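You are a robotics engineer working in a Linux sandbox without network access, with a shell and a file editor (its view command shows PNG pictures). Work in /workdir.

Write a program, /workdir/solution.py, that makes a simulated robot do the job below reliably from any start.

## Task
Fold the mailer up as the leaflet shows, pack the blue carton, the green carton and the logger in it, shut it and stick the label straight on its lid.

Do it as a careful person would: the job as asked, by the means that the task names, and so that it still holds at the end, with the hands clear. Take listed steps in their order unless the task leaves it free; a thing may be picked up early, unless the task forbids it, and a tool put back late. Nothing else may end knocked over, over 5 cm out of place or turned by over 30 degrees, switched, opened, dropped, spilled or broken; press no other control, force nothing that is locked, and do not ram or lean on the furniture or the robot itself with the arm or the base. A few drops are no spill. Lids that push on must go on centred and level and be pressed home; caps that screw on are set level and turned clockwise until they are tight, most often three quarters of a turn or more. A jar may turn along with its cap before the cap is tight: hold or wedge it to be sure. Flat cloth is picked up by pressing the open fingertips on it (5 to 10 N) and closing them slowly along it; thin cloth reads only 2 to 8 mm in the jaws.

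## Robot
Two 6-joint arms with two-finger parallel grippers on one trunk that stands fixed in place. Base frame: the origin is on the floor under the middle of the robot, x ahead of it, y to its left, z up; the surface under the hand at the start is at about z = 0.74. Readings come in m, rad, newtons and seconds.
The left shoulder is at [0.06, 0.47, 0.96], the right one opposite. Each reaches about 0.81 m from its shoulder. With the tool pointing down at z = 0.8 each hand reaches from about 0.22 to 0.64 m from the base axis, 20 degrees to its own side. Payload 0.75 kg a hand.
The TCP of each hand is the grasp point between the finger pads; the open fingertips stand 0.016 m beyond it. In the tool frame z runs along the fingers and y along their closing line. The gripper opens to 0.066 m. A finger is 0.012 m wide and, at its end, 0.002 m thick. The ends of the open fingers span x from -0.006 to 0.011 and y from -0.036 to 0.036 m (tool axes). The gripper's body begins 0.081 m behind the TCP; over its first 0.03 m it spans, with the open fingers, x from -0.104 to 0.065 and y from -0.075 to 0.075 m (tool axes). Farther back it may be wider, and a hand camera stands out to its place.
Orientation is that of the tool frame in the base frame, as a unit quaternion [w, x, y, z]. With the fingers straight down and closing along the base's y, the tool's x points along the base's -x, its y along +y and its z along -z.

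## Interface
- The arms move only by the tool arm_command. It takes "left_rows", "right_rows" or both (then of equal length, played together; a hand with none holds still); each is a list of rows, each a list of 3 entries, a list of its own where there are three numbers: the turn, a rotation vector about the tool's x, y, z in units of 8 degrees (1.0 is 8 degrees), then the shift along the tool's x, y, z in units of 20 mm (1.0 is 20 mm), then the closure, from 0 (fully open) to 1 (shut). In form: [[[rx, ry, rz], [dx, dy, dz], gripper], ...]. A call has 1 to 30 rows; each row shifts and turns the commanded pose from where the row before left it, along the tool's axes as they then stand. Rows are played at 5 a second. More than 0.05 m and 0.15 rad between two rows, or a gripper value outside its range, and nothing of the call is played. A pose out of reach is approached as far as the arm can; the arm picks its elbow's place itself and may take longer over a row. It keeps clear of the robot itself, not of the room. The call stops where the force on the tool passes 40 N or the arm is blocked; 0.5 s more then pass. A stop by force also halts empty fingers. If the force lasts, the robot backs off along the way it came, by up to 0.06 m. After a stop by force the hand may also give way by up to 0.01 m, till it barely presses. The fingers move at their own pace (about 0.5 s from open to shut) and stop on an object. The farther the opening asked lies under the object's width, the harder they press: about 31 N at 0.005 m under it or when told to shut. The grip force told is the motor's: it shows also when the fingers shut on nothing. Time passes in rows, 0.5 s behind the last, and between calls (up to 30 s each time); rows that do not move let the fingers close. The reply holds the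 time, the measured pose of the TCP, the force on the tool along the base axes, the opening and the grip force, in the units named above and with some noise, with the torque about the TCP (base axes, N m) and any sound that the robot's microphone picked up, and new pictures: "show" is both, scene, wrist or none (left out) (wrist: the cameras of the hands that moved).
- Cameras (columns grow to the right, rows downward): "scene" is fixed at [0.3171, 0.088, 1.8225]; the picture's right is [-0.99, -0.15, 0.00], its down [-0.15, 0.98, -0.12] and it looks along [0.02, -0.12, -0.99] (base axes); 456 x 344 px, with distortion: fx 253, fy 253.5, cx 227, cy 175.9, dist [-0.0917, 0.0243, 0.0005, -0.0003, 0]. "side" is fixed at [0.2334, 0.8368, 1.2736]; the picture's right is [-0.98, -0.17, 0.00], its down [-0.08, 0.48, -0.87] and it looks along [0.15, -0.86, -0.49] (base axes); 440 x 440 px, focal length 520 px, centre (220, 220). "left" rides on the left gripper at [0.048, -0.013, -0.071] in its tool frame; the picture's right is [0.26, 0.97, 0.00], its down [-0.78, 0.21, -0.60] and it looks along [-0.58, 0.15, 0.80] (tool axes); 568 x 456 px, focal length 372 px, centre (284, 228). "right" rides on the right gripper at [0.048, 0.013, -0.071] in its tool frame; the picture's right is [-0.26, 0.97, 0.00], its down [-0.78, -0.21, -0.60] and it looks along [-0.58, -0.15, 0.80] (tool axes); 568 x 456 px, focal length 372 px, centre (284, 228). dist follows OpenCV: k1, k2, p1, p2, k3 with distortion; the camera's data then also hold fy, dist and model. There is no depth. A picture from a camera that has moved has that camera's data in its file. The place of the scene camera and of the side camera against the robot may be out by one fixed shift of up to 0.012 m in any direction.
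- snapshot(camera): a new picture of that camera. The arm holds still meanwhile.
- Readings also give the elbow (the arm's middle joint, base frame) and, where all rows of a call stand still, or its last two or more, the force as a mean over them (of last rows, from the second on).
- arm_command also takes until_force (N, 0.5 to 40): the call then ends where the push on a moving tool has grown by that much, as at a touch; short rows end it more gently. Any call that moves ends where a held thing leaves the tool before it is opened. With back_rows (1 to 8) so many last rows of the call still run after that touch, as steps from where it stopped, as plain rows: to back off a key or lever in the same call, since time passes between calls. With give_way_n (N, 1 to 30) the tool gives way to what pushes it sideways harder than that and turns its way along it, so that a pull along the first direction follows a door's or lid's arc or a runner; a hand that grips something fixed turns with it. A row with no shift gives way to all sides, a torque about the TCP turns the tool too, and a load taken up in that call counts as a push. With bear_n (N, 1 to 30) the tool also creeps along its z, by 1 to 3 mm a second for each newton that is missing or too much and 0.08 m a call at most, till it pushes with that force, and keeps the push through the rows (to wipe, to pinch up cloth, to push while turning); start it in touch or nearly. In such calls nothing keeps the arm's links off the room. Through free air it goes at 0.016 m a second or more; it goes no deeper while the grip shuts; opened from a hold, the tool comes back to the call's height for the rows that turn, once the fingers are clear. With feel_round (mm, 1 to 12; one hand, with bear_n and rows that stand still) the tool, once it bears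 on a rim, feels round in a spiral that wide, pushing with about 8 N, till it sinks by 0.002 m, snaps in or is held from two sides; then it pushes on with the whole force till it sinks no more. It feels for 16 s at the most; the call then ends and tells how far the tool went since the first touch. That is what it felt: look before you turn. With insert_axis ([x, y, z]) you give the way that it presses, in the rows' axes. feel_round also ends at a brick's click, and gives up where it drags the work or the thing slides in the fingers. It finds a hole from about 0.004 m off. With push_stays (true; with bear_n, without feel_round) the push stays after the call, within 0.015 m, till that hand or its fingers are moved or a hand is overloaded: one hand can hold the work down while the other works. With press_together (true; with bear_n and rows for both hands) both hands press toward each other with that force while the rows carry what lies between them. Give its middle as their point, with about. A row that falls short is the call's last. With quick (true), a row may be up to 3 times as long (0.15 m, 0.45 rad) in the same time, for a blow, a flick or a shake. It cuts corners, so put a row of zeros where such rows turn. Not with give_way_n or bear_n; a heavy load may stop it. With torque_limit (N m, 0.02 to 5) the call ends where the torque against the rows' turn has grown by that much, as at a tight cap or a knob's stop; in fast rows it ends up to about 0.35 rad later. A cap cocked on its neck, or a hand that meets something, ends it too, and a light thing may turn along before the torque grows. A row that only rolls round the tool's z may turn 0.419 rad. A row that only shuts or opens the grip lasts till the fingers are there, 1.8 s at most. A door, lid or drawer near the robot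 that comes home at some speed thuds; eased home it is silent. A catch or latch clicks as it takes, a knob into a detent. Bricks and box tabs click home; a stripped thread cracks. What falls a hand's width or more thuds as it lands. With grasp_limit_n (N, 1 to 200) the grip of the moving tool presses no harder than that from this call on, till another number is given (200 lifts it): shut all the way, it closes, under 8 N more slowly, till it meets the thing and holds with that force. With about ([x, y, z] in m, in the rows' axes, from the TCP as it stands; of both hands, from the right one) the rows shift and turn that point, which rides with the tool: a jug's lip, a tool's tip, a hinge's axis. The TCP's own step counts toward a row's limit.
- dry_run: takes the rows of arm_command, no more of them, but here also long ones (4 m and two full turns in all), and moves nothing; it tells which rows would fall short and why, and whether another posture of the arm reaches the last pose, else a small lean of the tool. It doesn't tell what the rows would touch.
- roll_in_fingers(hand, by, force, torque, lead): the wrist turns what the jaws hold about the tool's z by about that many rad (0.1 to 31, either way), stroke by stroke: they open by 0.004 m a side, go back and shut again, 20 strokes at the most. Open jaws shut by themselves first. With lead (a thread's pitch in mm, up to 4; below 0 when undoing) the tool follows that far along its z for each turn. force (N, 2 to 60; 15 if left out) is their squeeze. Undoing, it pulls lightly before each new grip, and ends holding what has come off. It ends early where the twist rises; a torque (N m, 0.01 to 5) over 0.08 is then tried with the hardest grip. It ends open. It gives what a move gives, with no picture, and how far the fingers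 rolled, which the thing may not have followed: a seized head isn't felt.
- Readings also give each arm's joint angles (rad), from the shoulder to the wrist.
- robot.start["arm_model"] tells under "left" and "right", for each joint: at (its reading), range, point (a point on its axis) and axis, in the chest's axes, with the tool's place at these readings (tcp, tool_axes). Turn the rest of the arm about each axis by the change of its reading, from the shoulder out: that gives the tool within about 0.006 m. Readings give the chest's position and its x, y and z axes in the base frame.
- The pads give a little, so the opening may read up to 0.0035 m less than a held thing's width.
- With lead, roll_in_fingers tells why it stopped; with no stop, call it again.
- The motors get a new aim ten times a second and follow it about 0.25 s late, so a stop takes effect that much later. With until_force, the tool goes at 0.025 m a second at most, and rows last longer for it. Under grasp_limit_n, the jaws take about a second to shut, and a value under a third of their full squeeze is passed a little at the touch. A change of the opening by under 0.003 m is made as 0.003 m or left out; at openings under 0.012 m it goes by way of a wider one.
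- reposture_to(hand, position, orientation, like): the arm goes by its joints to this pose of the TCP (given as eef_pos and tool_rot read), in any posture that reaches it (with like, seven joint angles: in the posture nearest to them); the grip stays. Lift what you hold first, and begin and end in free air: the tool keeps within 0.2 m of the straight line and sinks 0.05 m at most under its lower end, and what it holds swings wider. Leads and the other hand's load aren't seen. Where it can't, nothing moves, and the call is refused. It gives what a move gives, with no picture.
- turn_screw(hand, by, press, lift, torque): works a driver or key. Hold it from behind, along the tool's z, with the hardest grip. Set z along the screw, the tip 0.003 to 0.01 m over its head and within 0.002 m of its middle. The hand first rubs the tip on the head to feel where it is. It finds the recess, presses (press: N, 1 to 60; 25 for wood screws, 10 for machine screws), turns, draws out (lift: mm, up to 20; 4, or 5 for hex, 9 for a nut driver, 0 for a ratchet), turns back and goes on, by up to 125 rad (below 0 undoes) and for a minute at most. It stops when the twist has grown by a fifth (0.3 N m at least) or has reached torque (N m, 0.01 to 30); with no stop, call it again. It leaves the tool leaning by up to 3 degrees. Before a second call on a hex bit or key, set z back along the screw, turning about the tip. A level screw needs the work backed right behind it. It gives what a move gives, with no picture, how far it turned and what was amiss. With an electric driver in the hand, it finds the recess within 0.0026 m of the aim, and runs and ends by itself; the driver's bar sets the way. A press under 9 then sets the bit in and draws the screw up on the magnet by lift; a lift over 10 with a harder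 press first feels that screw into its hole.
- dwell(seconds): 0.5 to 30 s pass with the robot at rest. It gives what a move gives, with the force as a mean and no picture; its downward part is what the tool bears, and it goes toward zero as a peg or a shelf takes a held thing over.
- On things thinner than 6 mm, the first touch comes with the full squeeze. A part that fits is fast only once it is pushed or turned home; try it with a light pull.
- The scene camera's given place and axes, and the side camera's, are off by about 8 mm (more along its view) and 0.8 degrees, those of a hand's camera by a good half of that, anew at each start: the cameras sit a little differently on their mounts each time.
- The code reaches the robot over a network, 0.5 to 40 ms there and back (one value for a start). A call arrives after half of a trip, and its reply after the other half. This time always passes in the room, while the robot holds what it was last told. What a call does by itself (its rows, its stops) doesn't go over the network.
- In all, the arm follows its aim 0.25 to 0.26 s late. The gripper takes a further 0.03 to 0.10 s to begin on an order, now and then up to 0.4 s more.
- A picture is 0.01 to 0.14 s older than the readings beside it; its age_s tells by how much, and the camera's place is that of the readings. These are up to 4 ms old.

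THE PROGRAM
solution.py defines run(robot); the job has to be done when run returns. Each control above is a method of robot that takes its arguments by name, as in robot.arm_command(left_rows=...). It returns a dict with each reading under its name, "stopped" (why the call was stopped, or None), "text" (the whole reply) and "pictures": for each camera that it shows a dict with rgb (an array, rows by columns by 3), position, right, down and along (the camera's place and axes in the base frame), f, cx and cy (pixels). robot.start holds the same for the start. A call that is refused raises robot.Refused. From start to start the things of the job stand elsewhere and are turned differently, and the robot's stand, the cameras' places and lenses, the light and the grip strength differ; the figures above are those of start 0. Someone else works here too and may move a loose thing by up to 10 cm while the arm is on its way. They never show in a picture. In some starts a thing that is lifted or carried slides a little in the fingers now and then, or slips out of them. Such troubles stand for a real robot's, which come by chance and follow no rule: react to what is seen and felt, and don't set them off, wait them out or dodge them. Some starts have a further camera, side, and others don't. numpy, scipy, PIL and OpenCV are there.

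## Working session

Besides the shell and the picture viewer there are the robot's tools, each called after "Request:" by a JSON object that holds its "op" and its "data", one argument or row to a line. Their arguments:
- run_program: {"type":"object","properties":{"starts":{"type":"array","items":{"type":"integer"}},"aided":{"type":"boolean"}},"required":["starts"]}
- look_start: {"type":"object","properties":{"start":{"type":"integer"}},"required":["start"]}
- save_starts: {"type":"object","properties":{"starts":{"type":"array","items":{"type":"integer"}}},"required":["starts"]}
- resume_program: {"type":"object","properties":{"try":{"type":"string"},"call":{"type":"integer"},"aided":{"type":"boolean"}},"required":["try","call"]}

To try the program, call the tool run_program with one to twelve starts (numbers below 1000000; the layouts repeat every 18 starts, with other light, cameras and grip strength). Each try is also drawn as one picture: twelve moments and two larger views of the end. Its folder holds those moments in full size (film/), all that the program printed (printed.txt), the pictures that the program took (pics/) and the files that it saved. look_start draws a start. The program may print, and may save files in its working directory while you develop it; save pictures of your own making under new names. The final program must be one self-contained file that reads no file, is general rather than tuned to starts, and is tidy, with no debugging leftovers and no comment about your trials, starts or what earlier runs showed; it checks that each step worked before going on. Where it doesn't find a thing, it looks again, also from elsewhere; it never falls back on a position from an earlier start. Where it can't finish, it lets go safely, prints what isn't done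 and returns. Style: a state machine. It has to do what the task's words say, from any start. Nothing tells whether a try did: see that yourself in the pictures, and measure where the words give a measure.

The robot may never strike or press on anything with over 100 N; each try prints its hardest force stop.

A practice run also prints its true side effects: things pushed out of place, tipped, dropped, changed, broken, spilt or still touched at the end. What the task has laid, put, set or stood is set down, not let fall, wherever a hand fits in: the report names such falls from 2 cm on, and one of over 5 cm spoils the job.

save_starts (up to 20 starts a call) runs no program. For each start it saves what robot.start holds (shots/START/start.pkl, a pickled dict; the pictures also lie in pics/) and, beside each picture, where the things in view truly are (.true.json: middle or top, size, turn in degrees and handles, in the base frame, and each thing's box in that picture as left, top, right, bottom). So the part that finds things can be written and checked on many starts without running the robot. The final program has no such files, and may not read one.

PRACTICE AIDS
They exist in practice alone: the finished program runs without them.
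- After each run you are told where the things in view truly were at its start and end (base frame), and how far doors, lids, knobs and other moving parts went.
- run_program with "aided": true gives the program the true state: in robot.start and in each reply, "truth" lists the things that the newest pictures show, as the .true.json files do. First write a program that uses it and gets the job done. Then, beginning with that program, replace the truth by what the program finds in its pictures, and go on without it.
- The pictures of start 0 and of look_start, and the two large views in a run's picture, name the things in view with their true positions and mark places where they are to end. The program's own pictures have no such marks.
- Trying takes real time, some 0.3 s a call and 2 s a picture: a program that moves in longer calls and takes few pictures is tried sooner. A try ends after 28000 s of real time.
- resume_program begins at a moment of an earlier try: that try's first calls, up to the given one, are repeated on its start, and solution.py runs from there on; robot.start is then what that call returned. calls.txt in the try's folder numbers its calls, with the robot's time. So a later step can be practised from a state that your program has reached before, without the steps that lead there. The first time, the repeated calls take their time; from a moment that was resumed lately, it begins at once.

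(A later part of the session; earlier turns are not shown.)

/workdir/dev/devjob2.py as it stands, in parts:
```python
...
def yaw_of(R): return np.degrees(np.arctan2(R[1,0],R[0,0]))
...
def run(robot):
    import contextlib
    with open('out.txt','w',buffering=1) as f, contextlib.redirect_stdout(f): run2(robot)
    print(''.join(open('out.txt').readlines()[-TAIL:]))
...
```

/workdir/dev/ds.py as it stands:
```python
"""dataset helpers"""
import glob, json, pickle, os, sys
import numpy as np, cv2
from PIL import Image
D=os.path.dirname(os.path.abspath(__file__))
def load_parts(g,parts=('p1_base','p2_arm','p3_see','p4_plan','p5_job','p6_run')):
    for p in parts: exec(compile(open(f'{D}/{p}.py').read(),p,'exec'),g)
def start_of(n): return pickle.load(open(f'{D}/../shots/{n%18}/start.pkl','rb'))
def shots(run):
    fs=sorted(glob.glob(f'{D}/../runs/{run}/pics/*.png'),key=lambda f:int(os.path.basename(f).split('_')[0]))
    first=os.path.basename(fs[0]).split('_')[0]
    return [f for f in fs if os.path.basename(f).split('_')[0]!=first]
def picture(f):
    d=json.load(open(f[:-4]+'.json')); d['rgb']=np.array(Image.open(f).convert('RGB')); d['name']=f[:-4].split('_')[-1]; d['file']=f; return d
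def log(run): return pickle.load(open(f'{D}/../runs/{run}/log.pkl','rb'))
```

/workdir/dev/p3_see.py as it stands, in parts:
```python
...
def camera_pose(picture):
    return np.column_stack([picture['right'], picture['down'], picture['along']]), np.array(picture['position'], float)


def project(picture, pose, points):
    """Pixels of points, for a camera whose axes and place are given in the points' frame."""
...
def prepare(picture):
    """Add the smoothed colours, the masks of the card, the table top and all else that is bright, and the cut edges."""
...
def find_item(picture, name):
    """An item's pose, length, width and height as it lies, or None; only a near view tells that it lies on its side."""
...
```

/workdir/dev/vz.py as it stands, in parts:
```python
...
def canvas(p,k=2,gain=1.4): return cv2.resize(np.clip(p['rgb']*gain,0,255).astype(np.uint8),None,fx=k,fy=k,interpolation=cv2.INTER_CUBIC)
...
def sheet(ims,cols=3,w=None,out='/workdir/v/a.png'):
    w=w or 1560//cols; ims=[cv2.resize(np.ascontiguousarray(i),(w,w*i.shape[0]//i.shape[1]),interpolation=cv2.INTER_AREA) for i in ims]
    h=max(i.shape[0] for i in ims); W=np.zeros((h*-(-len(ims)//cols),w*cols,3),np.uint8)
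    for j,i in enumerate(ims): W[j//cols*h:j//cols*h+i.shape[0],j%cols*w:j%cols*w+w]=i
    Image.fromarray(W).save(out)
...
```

```bash
cd /workdir; ls runs/102_start96; ls runs/102_start96/pics | tail -5; tail -30 runs/102_start96/calls.txt | cut -c1-220; cat dev/show.py; cat dev/vz.py
```

```text
calls.txt
film
film.png
pics
printed.txt
solution.py
663_left.png
664_right.json
664_right.png
665_scene.json
665_scene.png
603 1095.4 s arm_command
604 1096.2 s arm_command
605 1097.9 s arm_command
606 1101.4 s arm_command
607 1104.7 s arm_command
608 1111.2 s dwell
609 1113.0 s arm_command
610 1115.3 s arm_command
611 1118.0 s arm_command
612 1118.0 s snapshot
613 1118.1 s snapshot
614 1118.1 s snapshot
615 1121.8 s arm_command
616 1121.8 s snapshot
617 1121.8 s snapshot
618 1123.0 s arm_command
619 1125.2 s arm_command
620 1125.8 s arm_command
621 1127.6 s arm_command
622 1131.1 s arm_command
623 1134.4 s arm_command
624 1141.0 s dwell
625 1142.7 s arm_command
626 1145.1 s arm_command
627 1147.8 s arm_command
628 1147.8 s snapshot
629 1147.9 s snapshot
630 1147.9 s snapshot
631 1150.4 s arm_command
632 1153.7 s arm_command
from vz import *
import sys
sheet([canvas(picture(glob.glob(f'/workdir/runs/{sys.argv[1]}*/pics/{n}_*.png')[0]),1,2.0)[::-1,::-1] for n in sys.argv[2:]],3,500)
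"""vision dev helpers"""
import sys; sys.path.insert(0,'/workdir/dev')
from ds import *
load_parts(globals()); exec(open('/workdir/dev/devjob2.py').read())
_sh={}
def pics(run,e):
    if run not in _sh: _sh[run]=shots(run)
    out=[]
    for p in e['pictures']:
        q=prepare(picture(_sh[run][p['shot']-1])); q.update(p); out.append(q)
    return out
def tangles(e): return {k:e['truth']['mailer '+v]['now'] for k,v in NAMES.items()}
def tplace(e): m=e['truth']['mailer']; return np.array([*m['centre'][:2],wrap(m['yaw']+90.,180)])+e['gauge']
def tthing(e,n): t=e['truth'][n]; return Thing(np.array(t['centre'])+e['gauge'],rot(Z,t['yaw']))
def canvas(p,k=2,gain=1.4): return cv2.resize(np.clip(p['rgb']*gain,0,255).astype(np.uint8),None,fx=k,fy=k,interpolation=cv2.INTER_CUBIC)
def lines(im,p,pose,P,k=2,col=(255,255,0),closed=True):
    P=np.vstack([np.linspace(a,b,6) for a,b in zip(P,np.roll(P,-1,0))][:None if closed else -1])
    cv2.polylines(im,[np.round(((project(p,pose,P)+.5)*k-.5)*8).astype(np.int32)],closed,col,1,cv2.LINE_AA,3)
def draw(p,place,angles,k=2,col=(255,255,0),im=None):
    im=canvas(p,k) if im is None else im
    for n,(R,t) in panel_poses(angles).items(): lines(im,p,seen_from(place,p['pose']),BLANK[n][3]@R.T+t,k,col)
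    return im
def crop(im,p,place,k=2,size=None,at=(20,0,50)):
    c=project(p,seen_from(place,p['pose']),mm(*at)[None])[0]*k; s=size or (200*k if p['name'] in HANDS else 60*k)
    im=cv2.getRectSubPix(im,(2*s,2*s),tuple(map(float,c)))
    return im[::-1,::-1] if p['name'] in HANDS else im
def sheet(ims,cols=3,w=None,out='/workdir/v/a.png'):
    w=w or 1560//cols; ims=[cv2.resize(np.ascontiguousarray(i),(w,w*i.shape[0]//i.shape[1]),interpolation=cv2.INTER_AREA) for i in ims]
    h=max(i.shape[0] for i in ims); W=np.zeros((h*-(-len(ims)//cols),w*cols,3),np.uint8)
    for j,i in enumerate(ims): W[j//cols*h:j//cols*h+i.shape[0],j%cols*w:j%cols*w+w]=i
    Image.fromarray(W).save(out)
def fangles(e):
    """truth angles mended by the panels' centres"""
    a=tangles(e); pl=tplace(e); R=rot(Z,pl[2]); out=dict(a)
    for n in NAMES:
        t=e['truth']['mailer '+NAMES[n]]; c=(np.array(t['centre'])+e['gauge']-origin(pl))@R
        o=BLANK[n][3]; mid=(o.min(0)+o.max(0))/2
        def err(x): P=panel_poses({**out,n:x})[n]; return np.linalg.norm(P[0]@mid+P[1]-c)
        if 'top' in n or 'mailer '+NAMES[n] not in e['fresh']: continue
        xs=np.arange(-10,140,1.); es=[err(x) for x in xs]
        if err(out[n])>min(es)+0.0035: out[n]=xs[np.argmin(es)]
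    return out
def inspects(run): return [e for e in log(run) if e['kind']=='inspect']
```

View /workdir/runs/102_start96/film.png

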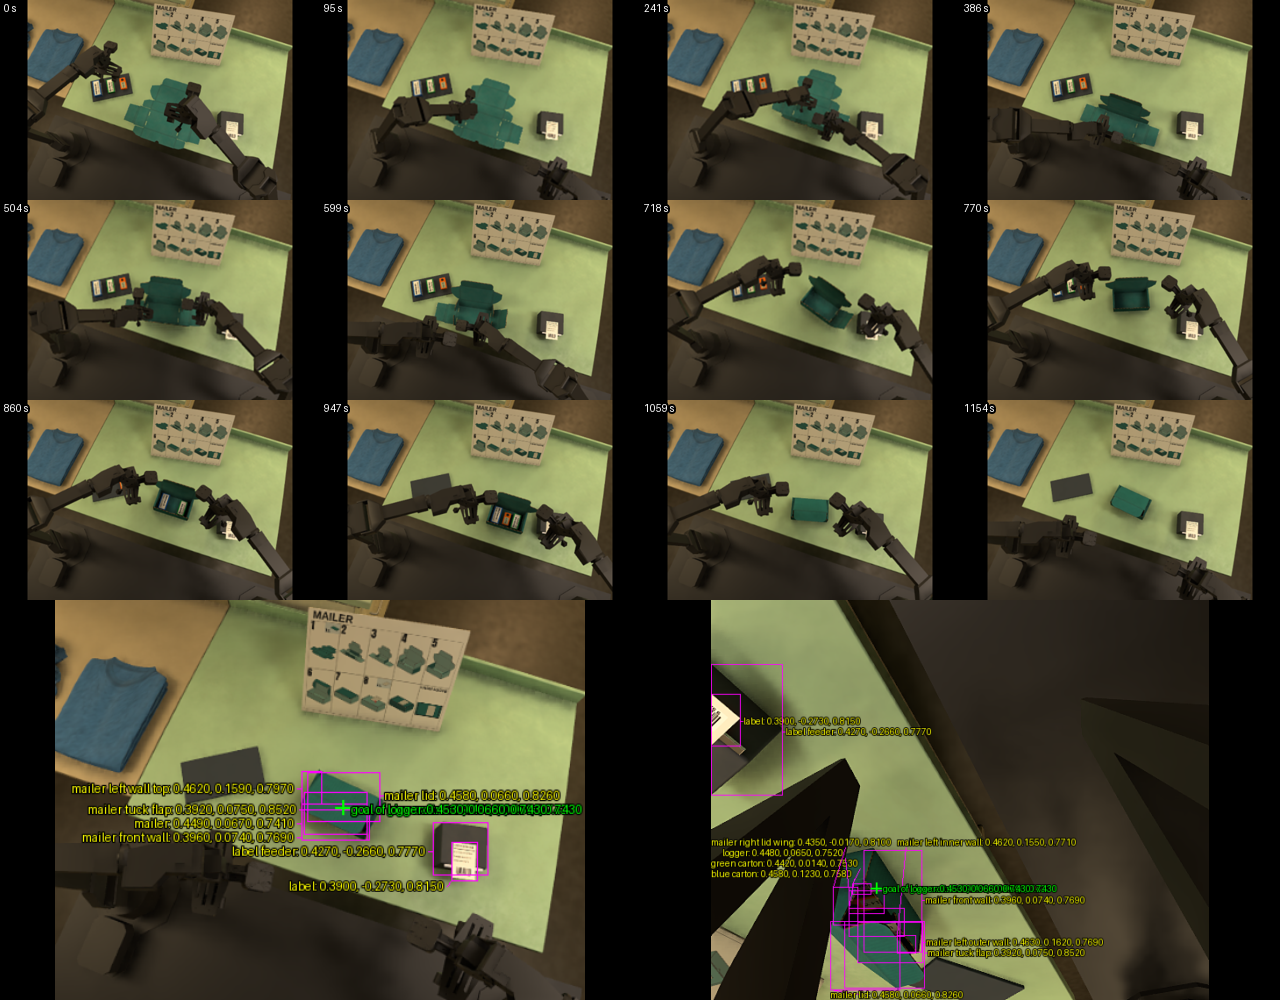

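```bash
cd /workdir; for s in 96 101; do echo $s; ls runs/102_start$s/pics | grep png | tail -32 | tr '\n' ' '; echo; done; sed -n 545,602p runs/102_start96/calls.txt | tr '\n' ';' | sed 's/arm_command/a/g; s/snapshot/S/g'; ls runs/102_start96/film
```

```text
96
572_right.png 573_scene.png 575_left.png 576_right.png 587_left.png 588_right.png 589_scene.png 591_left.png 592_scene.png 599_left.png 600_right.png 601_scene.png 603_right.png 604_left.png 615_left.png 616_right.png 617_scene.png 619_right.png 620_left.png 631_left.png 632_right.png 633_scene.png 635_right.png 636_left.png 647_left.png 648_right.png 649_scene.png 651_right.png 652_left.png 663_left.png 664_right.png 665_scene.png 
101
579_right.png 590_left.png 591_right.png 592_scene.png 594_left.png 595_scene.png 602_left.png 603_right.png 604_scene.png 606_right.png 607_left.png 618_left.png 619_right.png 620_scene.png 622_right.png 623_left.png 634_left.png 635_right.png 636_scene.png 638_right.png 639_left.png 650_left.png 651_right.png 652_scene.png 654_right.png 655_left.png 666_left.png 667_right.png 668_scene.png 670_left.png 671_right.png 672_scene.png 
545 990.6 s a;546 993.5 s a;547 1000.0 s dwell;548 1002.1 s a;549 1003.3 s a;550 1005.6 s a;551 1008.7 s a;552 1008.7 s S;553 1008.8 s S;554 1008.8 s S;555 1013.6 s a;556 1013.6 s S;557 1013.6 s S;558 1015.2 s a;559 1016.5 s a;560 1019.3 s a;561 1020.8 s a;562 1021.9 s a;563 1025.2 s a;564 1025.3 s S;565 1025.3 s S;566 1025.3 s S;567 1028.9 s a;568 1028.9 s S;569 1029.0 s S;570 1030.2 s a;571 1032.3 s a;572 1033.0 s a;573 1038.0 s a;574 1041.5 s a;575 1044.8 s a;576 1051.3 s dwell;577 1053.0 s a;578 1055.4 s a;579 1058.5 s a;580 1058.5 s S;581 1058.6 s S;582 1058.6 s S;583 1062.3 s a;584 1062.3 s S;585 1062.3 s S;586 1063.5 s a;587 1065.7 s a;588 1066.4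 s a;589 1068.1 s a;590 1071.6 s a;591 1075.0 s a;592 1081.5 s dwell;593 1083.2 s a;594 1085.5 s a;595 1088.3 s a;596 1088.3 s S;597 1088.3 s S;598 1088.3 s S;599 1092.1 s a;600 1092.1 s S;601 1092.1 s S;602 1093.3 s a;00_0s.png
01_95s.png
02_241s.png
03_386s.png
04_504s.png
05_599s.png
06_718s.png
07_770s.png
08_860s.png
09_947s.png
10_1059s.png
11_1154s.png
```

```bash
cd /workdir/dev; cat > show2.py <<'E'
from vz import *
import sys
ims=[]
for a in sys.argv[1:]:
    if '_' in a: run=a; continue
    f=glob.glob(f'/workdir/runs/{run}/pics/{int(a):03d}_*.png')[0]; im=canvas(picture(f),1,1.8)
    im=np.ascontiguousarray(im[::-1,::-1]); cv2.putText(im,run[-3:]+' '+f.split('/')[-1][:-4],(5,20),0,0.7,(255,255,0),2); ims.append(im)
sheet(ims,4,390)
E
python3 show2.py 102_start96 599 600 603 604 615 616 631 632 102_start101 602 603 606 607 618 619 634 635
```

```text
(no output)
```

View /workdir/v/a.png

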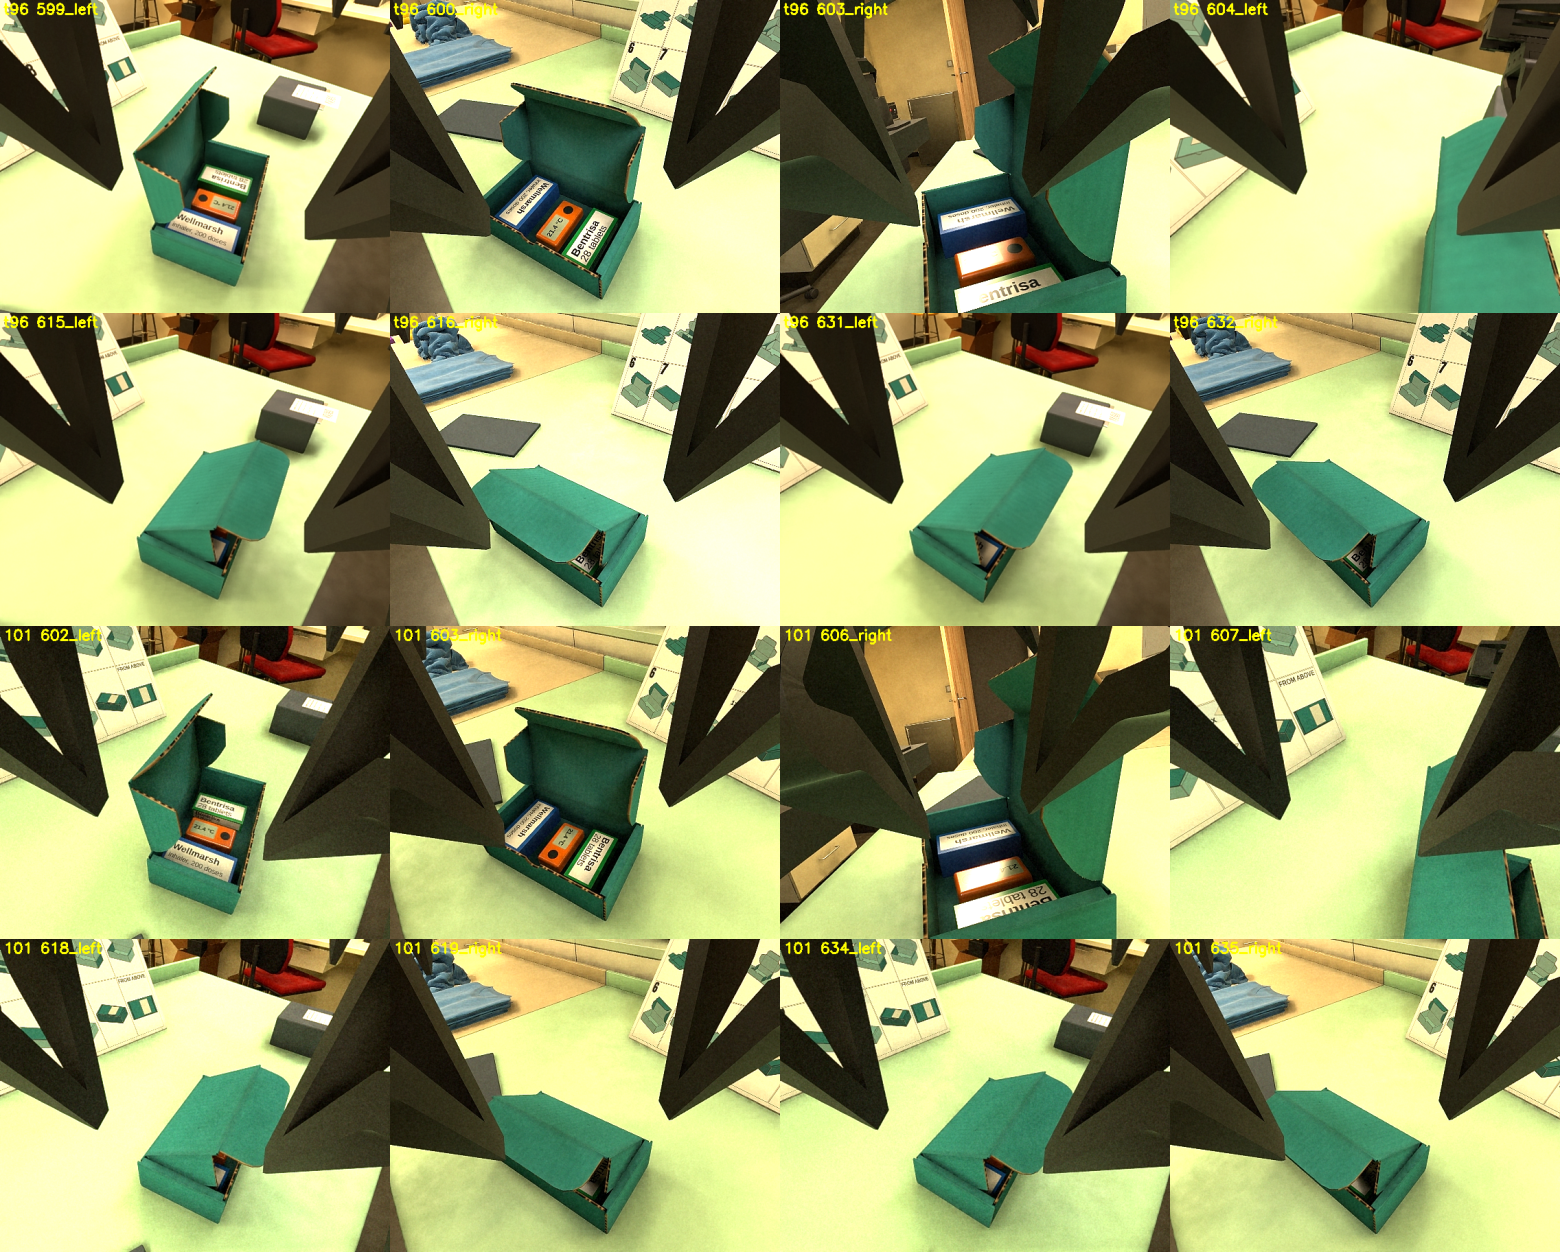

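```bash
cd /workdir; for s in 107 103 104; do echo $s; ls runs/102_start$s/pics | grep png | tail -42 | sed 's/.png//' | tr '\n' ' '; echo; done; tail -62 runs/102_start107/calls.txt | tr '\n' ';' | sed 's/arm_command/a/g; s/snapshot/S/g'
```

```text
107
421_right 422_scene 424_left 425_scene 432_left 433_right 434_scene 436_left 443_left 444_right 446_left 455_left 456_right 457_scene 459_left 466_left 467_right 469_left 478_left 479_right 480_scene 482_left 488_left 489_right 490_scene 492_left 494_left 496_left 499_left 502_left 508_left 509_right 510_scene 515_left 516_right 517_scene 522_left 523_right 524_scene 529_left 530_right 531_scene 
103
378_left 379_scene 382_left 383_scene 386_left 387_scene 398_left 399_right 400_scene 402_right 403_scene 407_left 408_scene 411_left 412_scene 423_left 424_right 425_scene 427_right 428_scene 432_left 433_scene 436_left 437_scene 448_left 449_right 450_scene 452_right 453_scene 457_left 458_scene 461_left 462_scene 473_left 474_right 475_scene 477_left 478_right 479_scene 481_left 482_right 483_scene 
104
611_right 613_right 615_right 617_right 619_right 621_right 624_left 625_right 626_scene 628_right 630_right 632_right 634_right 636_right 638_right 640_right 642_right 645_left 646_right 647_scene 649_right 651_right 653_right 655_right 657_right 659_right 661_right 663_right 666_left 667_right 668_scene 670_right 672_right 674_right 676_right 678_right 680_right 682_right 684_right 687_left 688_right 689_scene 
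437 824.7 s a;438 826.3 s a;439 827.8 s a;440 829.6 s a;441 830.9 s a;442 832.3 s a;443 837.9 s a;444 838.0 s S;445 838.0 s S;446 838.1 s S;447 842.9 s a;448 842.9 s S;449 844.2 s a;450 845.8 s a;451 847.1 s a;452 849.3 s a;453 854.1 s a;454 854.1 s S;455 854.2 s S;456 854.2 s S;457 859.1 s a;458 859.1 s S;459 862.6 s a;460 862.7 s S;461 865.4 s a;462 865.4 s S;463 872.1 s a;464 874.3 s a;465 874.4 s S;466 881.1 s a;467 883.3 s a;468 883.4 s S;469 890.1 s a;470 891.5 s a;471 898.1 s a;472 899.5 s a;473 899.5 s S;474 899.6 s S;475 899.6 s S;476 906.5 s a;477 907.9 s a;478 914.5 s a;479 915.9 s a;480 915.9 s S;481 915.9 s S;482 916.0 s S;483 922.9 s a;484 924.3 s a;485 930.9 s a;486 932.3 s a;487 932.3 s S;488 932.4 s S;489 932.4 s S;490 939.3 s a;491 940.7 s a;492 947.3 s a;493 948.6 s a;494 948.7 s S;495 948.8 s S;496 948.8 s S;497 950.4 s a;498 954.2 s a;
```

```bash
cd /workdir/dev; python3 show2.py 102_start107 459 482 488 492 494 496 499 502 102_start104 609 611 613 615 617 619 621 628
```

```text
(no output)
```

View /workdir/v/a.png

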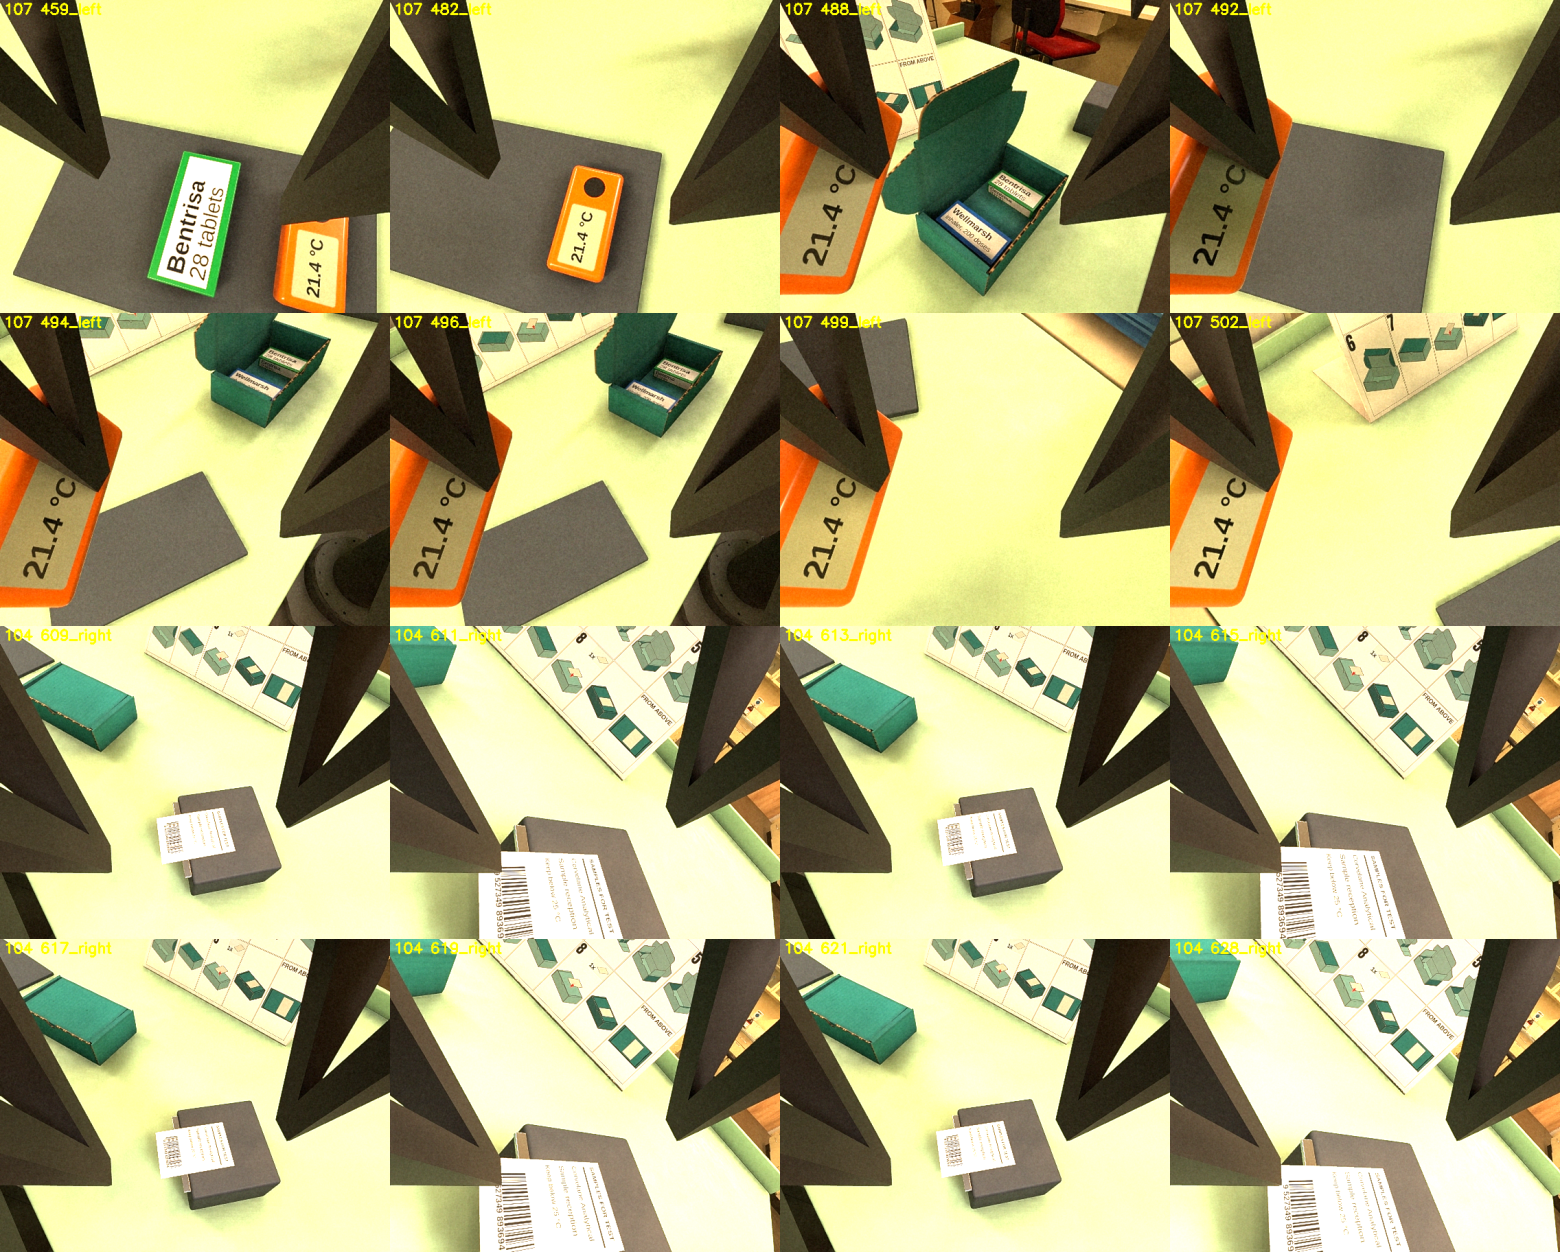

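```bash
cd /workdir; for s in 97 106; do echo $s; ls runs/102_start$s/pics | grep png | awk -F_ '$1>425 && $1<530' | sed 's/.png//' | tr '\n' ' '; echo; done; sed -n 418,470p runs/102_start106/calls.txt | tr '\n' ';' | sed 's/arm_command/a/g; s/snapshot/S/g'
```

```text
97
437_left 438_right 439_scene 441_left 442_scene 449_left 450_right 451_scene 453_left 454_right 466_left 467_right 468_scene 470_left 471_scene 478_left 479_right 480_scene 482_left 489_left 490_right 492_left 501_left 502_right 503_scene 505_left 511_left 512_right 513_scene 515_left 517_left 524_left 525_right 527_left 
106
427_left 428_right 429_scene 431_left 432_scene 439_left 440_right 441_scene 443_left 444_right 456_left 457_right 458_scene 460_left 461_scene 468_left 469_right 470_scene 472_left 478_left 479_right 481_left 490_left 491_right 492_scene 494_left 500_left 501_right 502_scene 504_left 506_left 512_left 513_right 515_left 524_left 525_right 526_scene 528_left 
418 779.1 s a;419 784.1 s a;420 784.2 s S;421 784.2 s S;422 784.3 s S;423 789.9 s a;424 790.0 s S;425 790.0 s S;426 791.7 s a;427 793.0 s a;428 795.0 s a;429 796.5 s a;430 797.7 s a;431 802.1 s a;432 802.2 s S;433 802.2 s S;434 802.3 s S;435 807.0 s a;436 807.0 s S;437 808.6 s a;438 810.1 s a;439 811.7 s a;440 812.8 s a;441 819.0 s a;442 819.1 s S;443 819.1 s S;444 820.3 s a;445 820.4 s S;446 821.9 s a;447 823.7 s a;448 825.2 s a;449 826.8 s a;450 828.5 s a;451 829.9 s a;452 831.2 s a;453 837.5 s a;454 837.5 s S;455 837.6 s S;456 837.6 s S;457 842.2 s a;458 842.3 s S;459 843.3 s a;460 844.9 s a;461 845.7 s a;462 848.0 s a;463 852.4 s a;464 852.5 s S;465 852.5 s S;466 852.6 s S;467 857.2 s a;468 857.2 s S;469 861.6 s a;470 861.6 s S;
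```

```bash
cd /workdir/dev; python3 show2.py 102_start97 482 505 515 517 102_start106 472 494 504 506 102_start107 436 459 482 488; python3 - <<'E'
from vz import *
for run,name,ns in (('102_start97','green carton',(482,505,515,517)),('102_start106','green carton',(472,494,504,506)),('102_start107','logger',(459,482))):
    for n in ns:
        p=prepare(picture(glob.glob(f'/workdir/runs/{run}/pics/{n:03d}_*.png')[0])); p['pose']=camera_pose(p); p['name']='left'
        f=find_item(p,name); print(run,n,f and (f[0].p*1000,yaw_of(f[0].R)), p['pose'][1]*1000)
E
```

```text
102_start97 482 None [405.9 417.5 942.7]
102_start97 505 (array([405.1, 358.9, 752.5]), np.float64(156.7632852720348)) [374.6 347.4 936. ]
102_start97 515 (array([424.9, 383.5, 753.2]), np.float64(155.69020068794782)) [374.2 349.2 936.8]
102_start97 517 (array([421.8, 383. , 753.1]), np.float64(158.39525611148667)) [391.6 375.  937.8]
102_start106 472 (array([405.4, 329.7, 762. ]), np.float64(71.55046122650843)) [324.7 378.7 944.8]
102_start106 494 (array([402.9, 331.1, 763.5]), np.float64(70.97728457872152)) [395.7 355.6 935.1]
102_start106 504 (array([373.6, 334.6, 762.8]), np.float64(69.04785440757037)) [394.5 356.2 939.1]
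102_start106 506 (array([373.2, 334.4, 763.4]), np.float64(68.77731808672871)) [365.4 358.6 940.7]
102_start107 459 (array([372.3, 331.4, 760.6]), np.float64(157.35190203873958)) [382.6 406.3 936.1]
102_start107 482 (array([368.6, 338. , 763.1]), np.float64(156.9737992625218)) [350.4 341.2 941.2]
```

View /workdir/v/a.png

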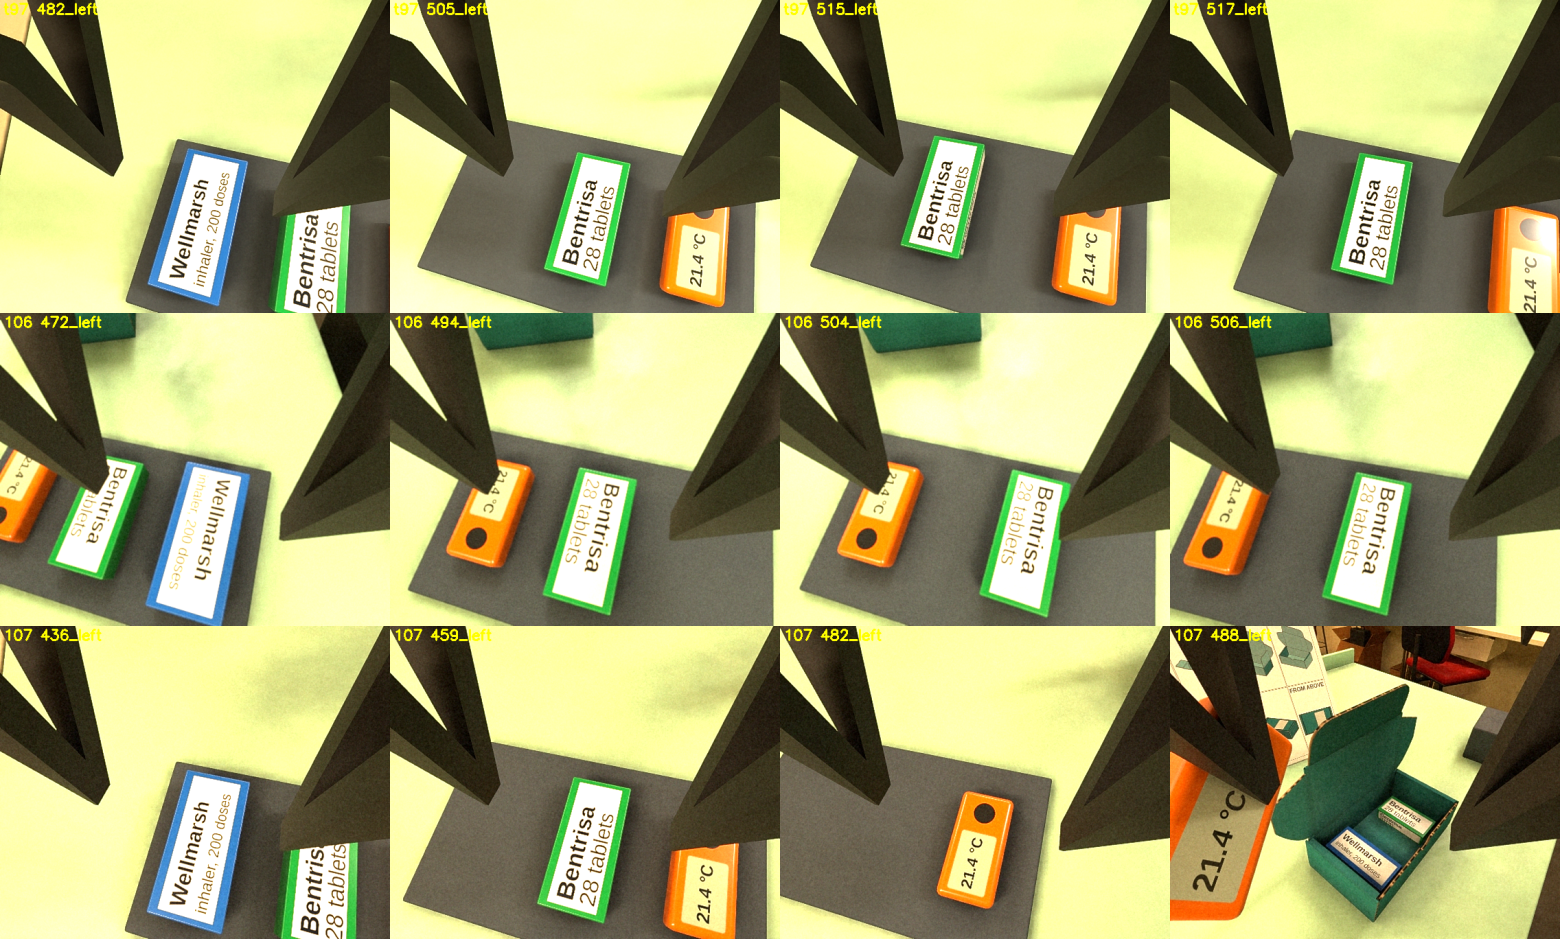

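```bash
cd /workdir/dev; cat > show3.py <<'E'
from vz import *
import sys
ims=[]
for a in sys.argv[1:]:
    if '_' in a: run=a; continue
    f=glob.glob(f'/workdir/runs/{run}/pics/{int(a):03d}_*.png')[0]; p=picture(f); im=canvas(p,3,1.5)
    c=project(p,camera_pose(p),np.array([[0.41,0.04,0.76]]))[0]*3
    im=np.ascontiguousarray(cv2.getRectSubPix(im,(390,330),tuple(map(float,c)))[::-1,::-1]); cv2.putText(im,run[-3:]+' '+f.split('/')[-1][:-4],(5,20),0,0.7,(255,255,0),2); ims.append(im)
sheet(ims,4,390)
E
python3 show3.py 102_start96 601 617 633 649 102_start101 604 620 636 652 102_start103 379 400 425 450
```

```text
(no output)
```

View /workdir/v/a.png

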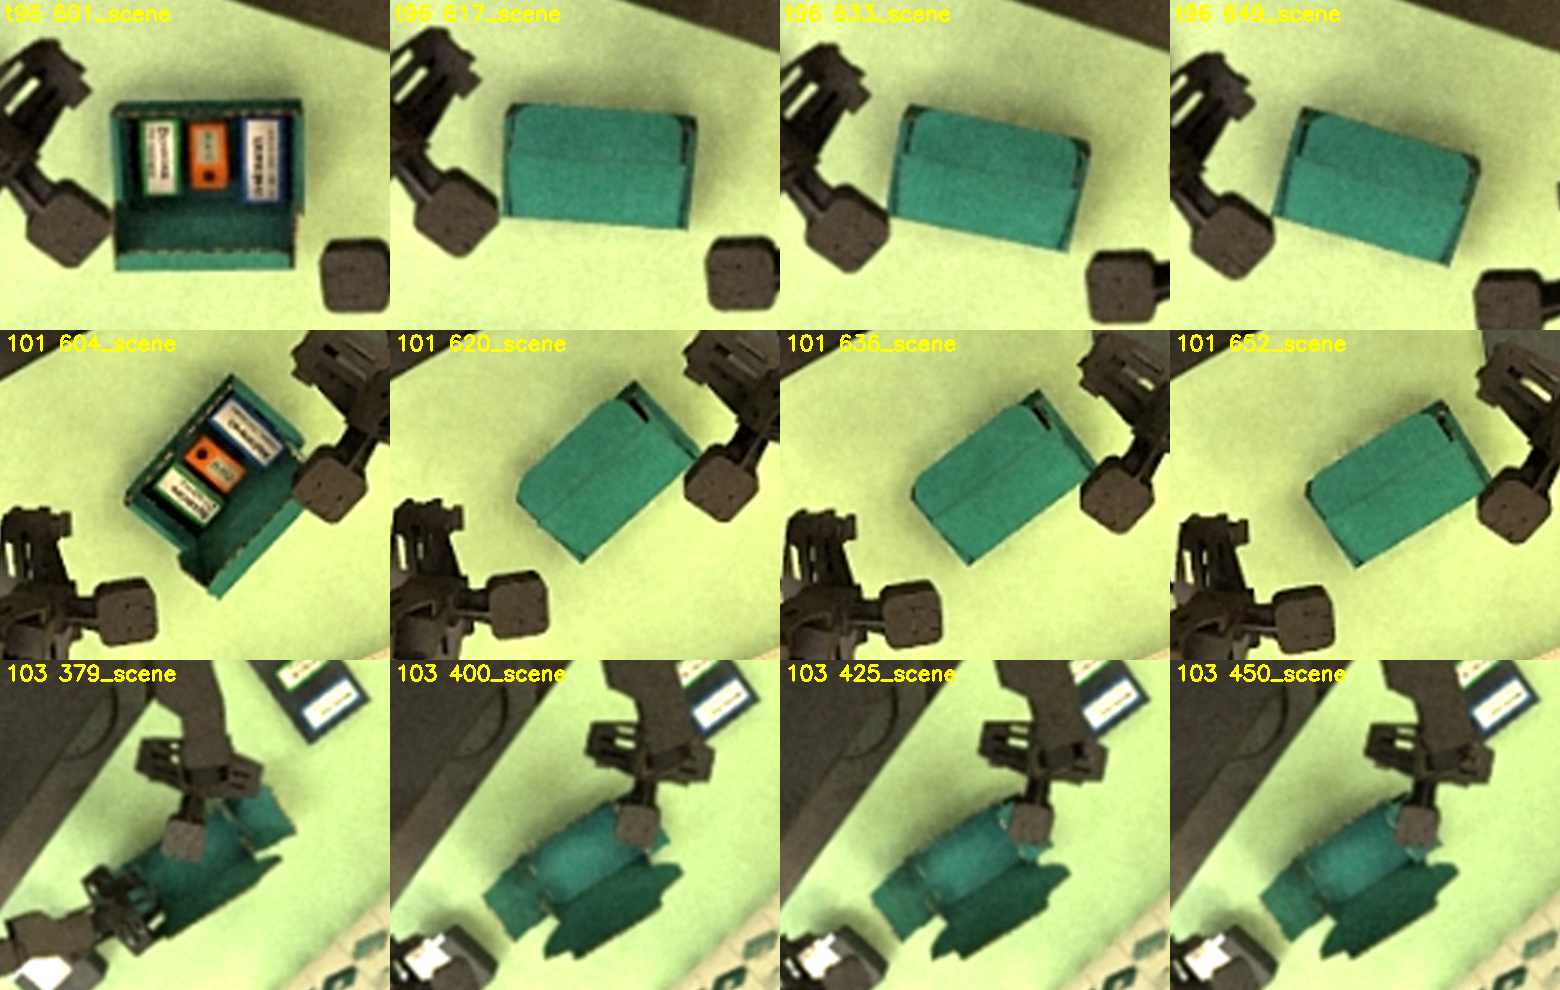

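Request:
{"op": "save_starts", "data": {
  "starts": [96,101,103,104,107,97,106]
}}

```text
shots/96: start.pkl, pics/000_scene.true.json, pics/000_right.true.json, pics/000_left.true.json, pics/000_side.true.json
shots/101: start.pkl, pics/000_scene.true.json, pics/000_right.true.json, pics/000_left.true.json, pics/000_side.true.json
shots/103: start.pkl, pics/000_scene.true.json, pics/000_right.true.json, pics/000_left.true.json, pics/000_side.true.json
shots/104: start.pkl, pics/000_scene.true.json, pics/000_right.true.json, pics/000_left.true.json, pics/000_side.true.json
shots/107: start.pkl, pics/000_scene.true.json, pics/000_right.true.json, pics/000_left.true.json, pics/000_side.true.json
shots/97: start.pkl, pics/000_scene.true.json, pics/000_right.true.json, pics/000_left.true.json, pics/000_side.true.json
shots/106: start.pkl, pics/000_scene.true.json, pics/000_right.true.json, pics/000_left.true.json, pics/000_side.true.json
```

```bash
cd /workdir; cat ck.sh; cat dev/ds.py; cat runs/102_start96/pics/599_left.json; ls runs/102_start96/pics | grep png | head -30 | tr '\n' ' '; head -50 runs/102_start96/calls.txt | tr '\n' ';' | sed 's/arm_command/a/g; s/snapshot/S/g'
```

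```text
#!/bin/sh
# ck.sh runs/xxx N : embed checkpoint in solution.py (several: the one nearest to the start's joints is used)
python3 -c "
import base64,zlib,sys
open('/workdir/solution.py','a').write('\nCKPT=(CKPT or [])+[%r]\n'%base64.b64encode(zlib.compress(open('/workdir/$1/ck_$2.pkl','rb').read())).decode())"
"""dataset helpers"""
import glob, json, pickle, os, sys
import numpy as np, cv2
from PIL import Image
D=os.path.dirname(os.path.abspath(__file__))
def load_parts(g,parts=('p1_base','p2_arm','p3_see','p4_plan','p5_job','p6_run')):
    for p in parts: exec(compile(open(f'{D}/{p}.py').read(),p,'exec'),g)
def start_of(n): return pickle.load(open(f'{D}/../shots/{n%18}/start.pkl','rb'))
def shots(run):
    fs=sorted(glob.glob(f'{D}/../runs/{run}/pics/*.png'),key=lambda f:int(os.path.basename(f).split('_')[0]))
    first=os.path.basename(fs[0]).split('_')[0]
    return [f for f in fs if os.path.basename(f).split('_')[0]!=first]
def picture(f):
    d=json.load(open(f[:-4]+'.json')); d['rgb']=np.array(Image.open(f).convert('RGB')); d['name']=f[:-4].split('_')[-1]; d['file']=f; return d
def log(run): return pickle.load(open(f'{D}/../runs/{run}/log.pkl','rb'))
{"position": [0.2745, 0.2726, 1.0677], "right": [0.7691, 0.6344, -0.0788], "down": [0.4604, -0.4641, 0.7567], "along": [0.4434, -0.6182, -0.649], "f": 372.5, "cx": 284.0, "cy": 228.0, "age_s": 0.03}000_left.png 000_right.png 000_scene.png 000_side.png 002_scene.png 003_side.png 005_left.png 008_left.png 011_left.png 013_left.png 016_left.png 020_right.png 022_right.png 025_right.png 027_right.png 030_right.png 034_scene.png 037_left.png 039_left.png 042_left.png 044_right.png 047_left.png 048_right.png 049_scene.png 051_left.png 052_scene.png 066_left.png 067_right.png 068_scene.png 070_right.png 1 4.2 s a;2 4.2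 s S;3 4.5 s S;4 8.7 s a;5 8.7 s S;6 11.2 s a;7 11.2 s S;8 17.0 s a;9 17.0 s S;10 21.4 s a;11 21.4 s S;12 26.0 s a;13 26.0 s S;14 30.0 s a;15 34.1 s a;16 34.1 s S;17 36.7 s a;18 36.7 s S;19 42.5 s a;20 42.5 s S;21 46.9 s a;22 46.9 s S;23 51.5 s a;24 51.5 s S;25 55.9 s a;26 58.4 s a;27 58.4 s S;28 63.5 s a;29 63.5 s S;30 66.2 s a;31 66.2 s S;32 68.9 s a;33 68.9 s S;34 71.5 s a;35 71.5 s S;36 76.0 s a;37 76.0 s S;38 76.0 s S;39 76.0 s S;40 80.8 s a;41 80.8 s S;42 80.8 s S;43 81.9 s a;44 83.7 s a;45 85.8 s a;46 87.1 s a;47 88.8 s a;48 95.4 s a;49 96.7 s a;50 98.4 s a;
```

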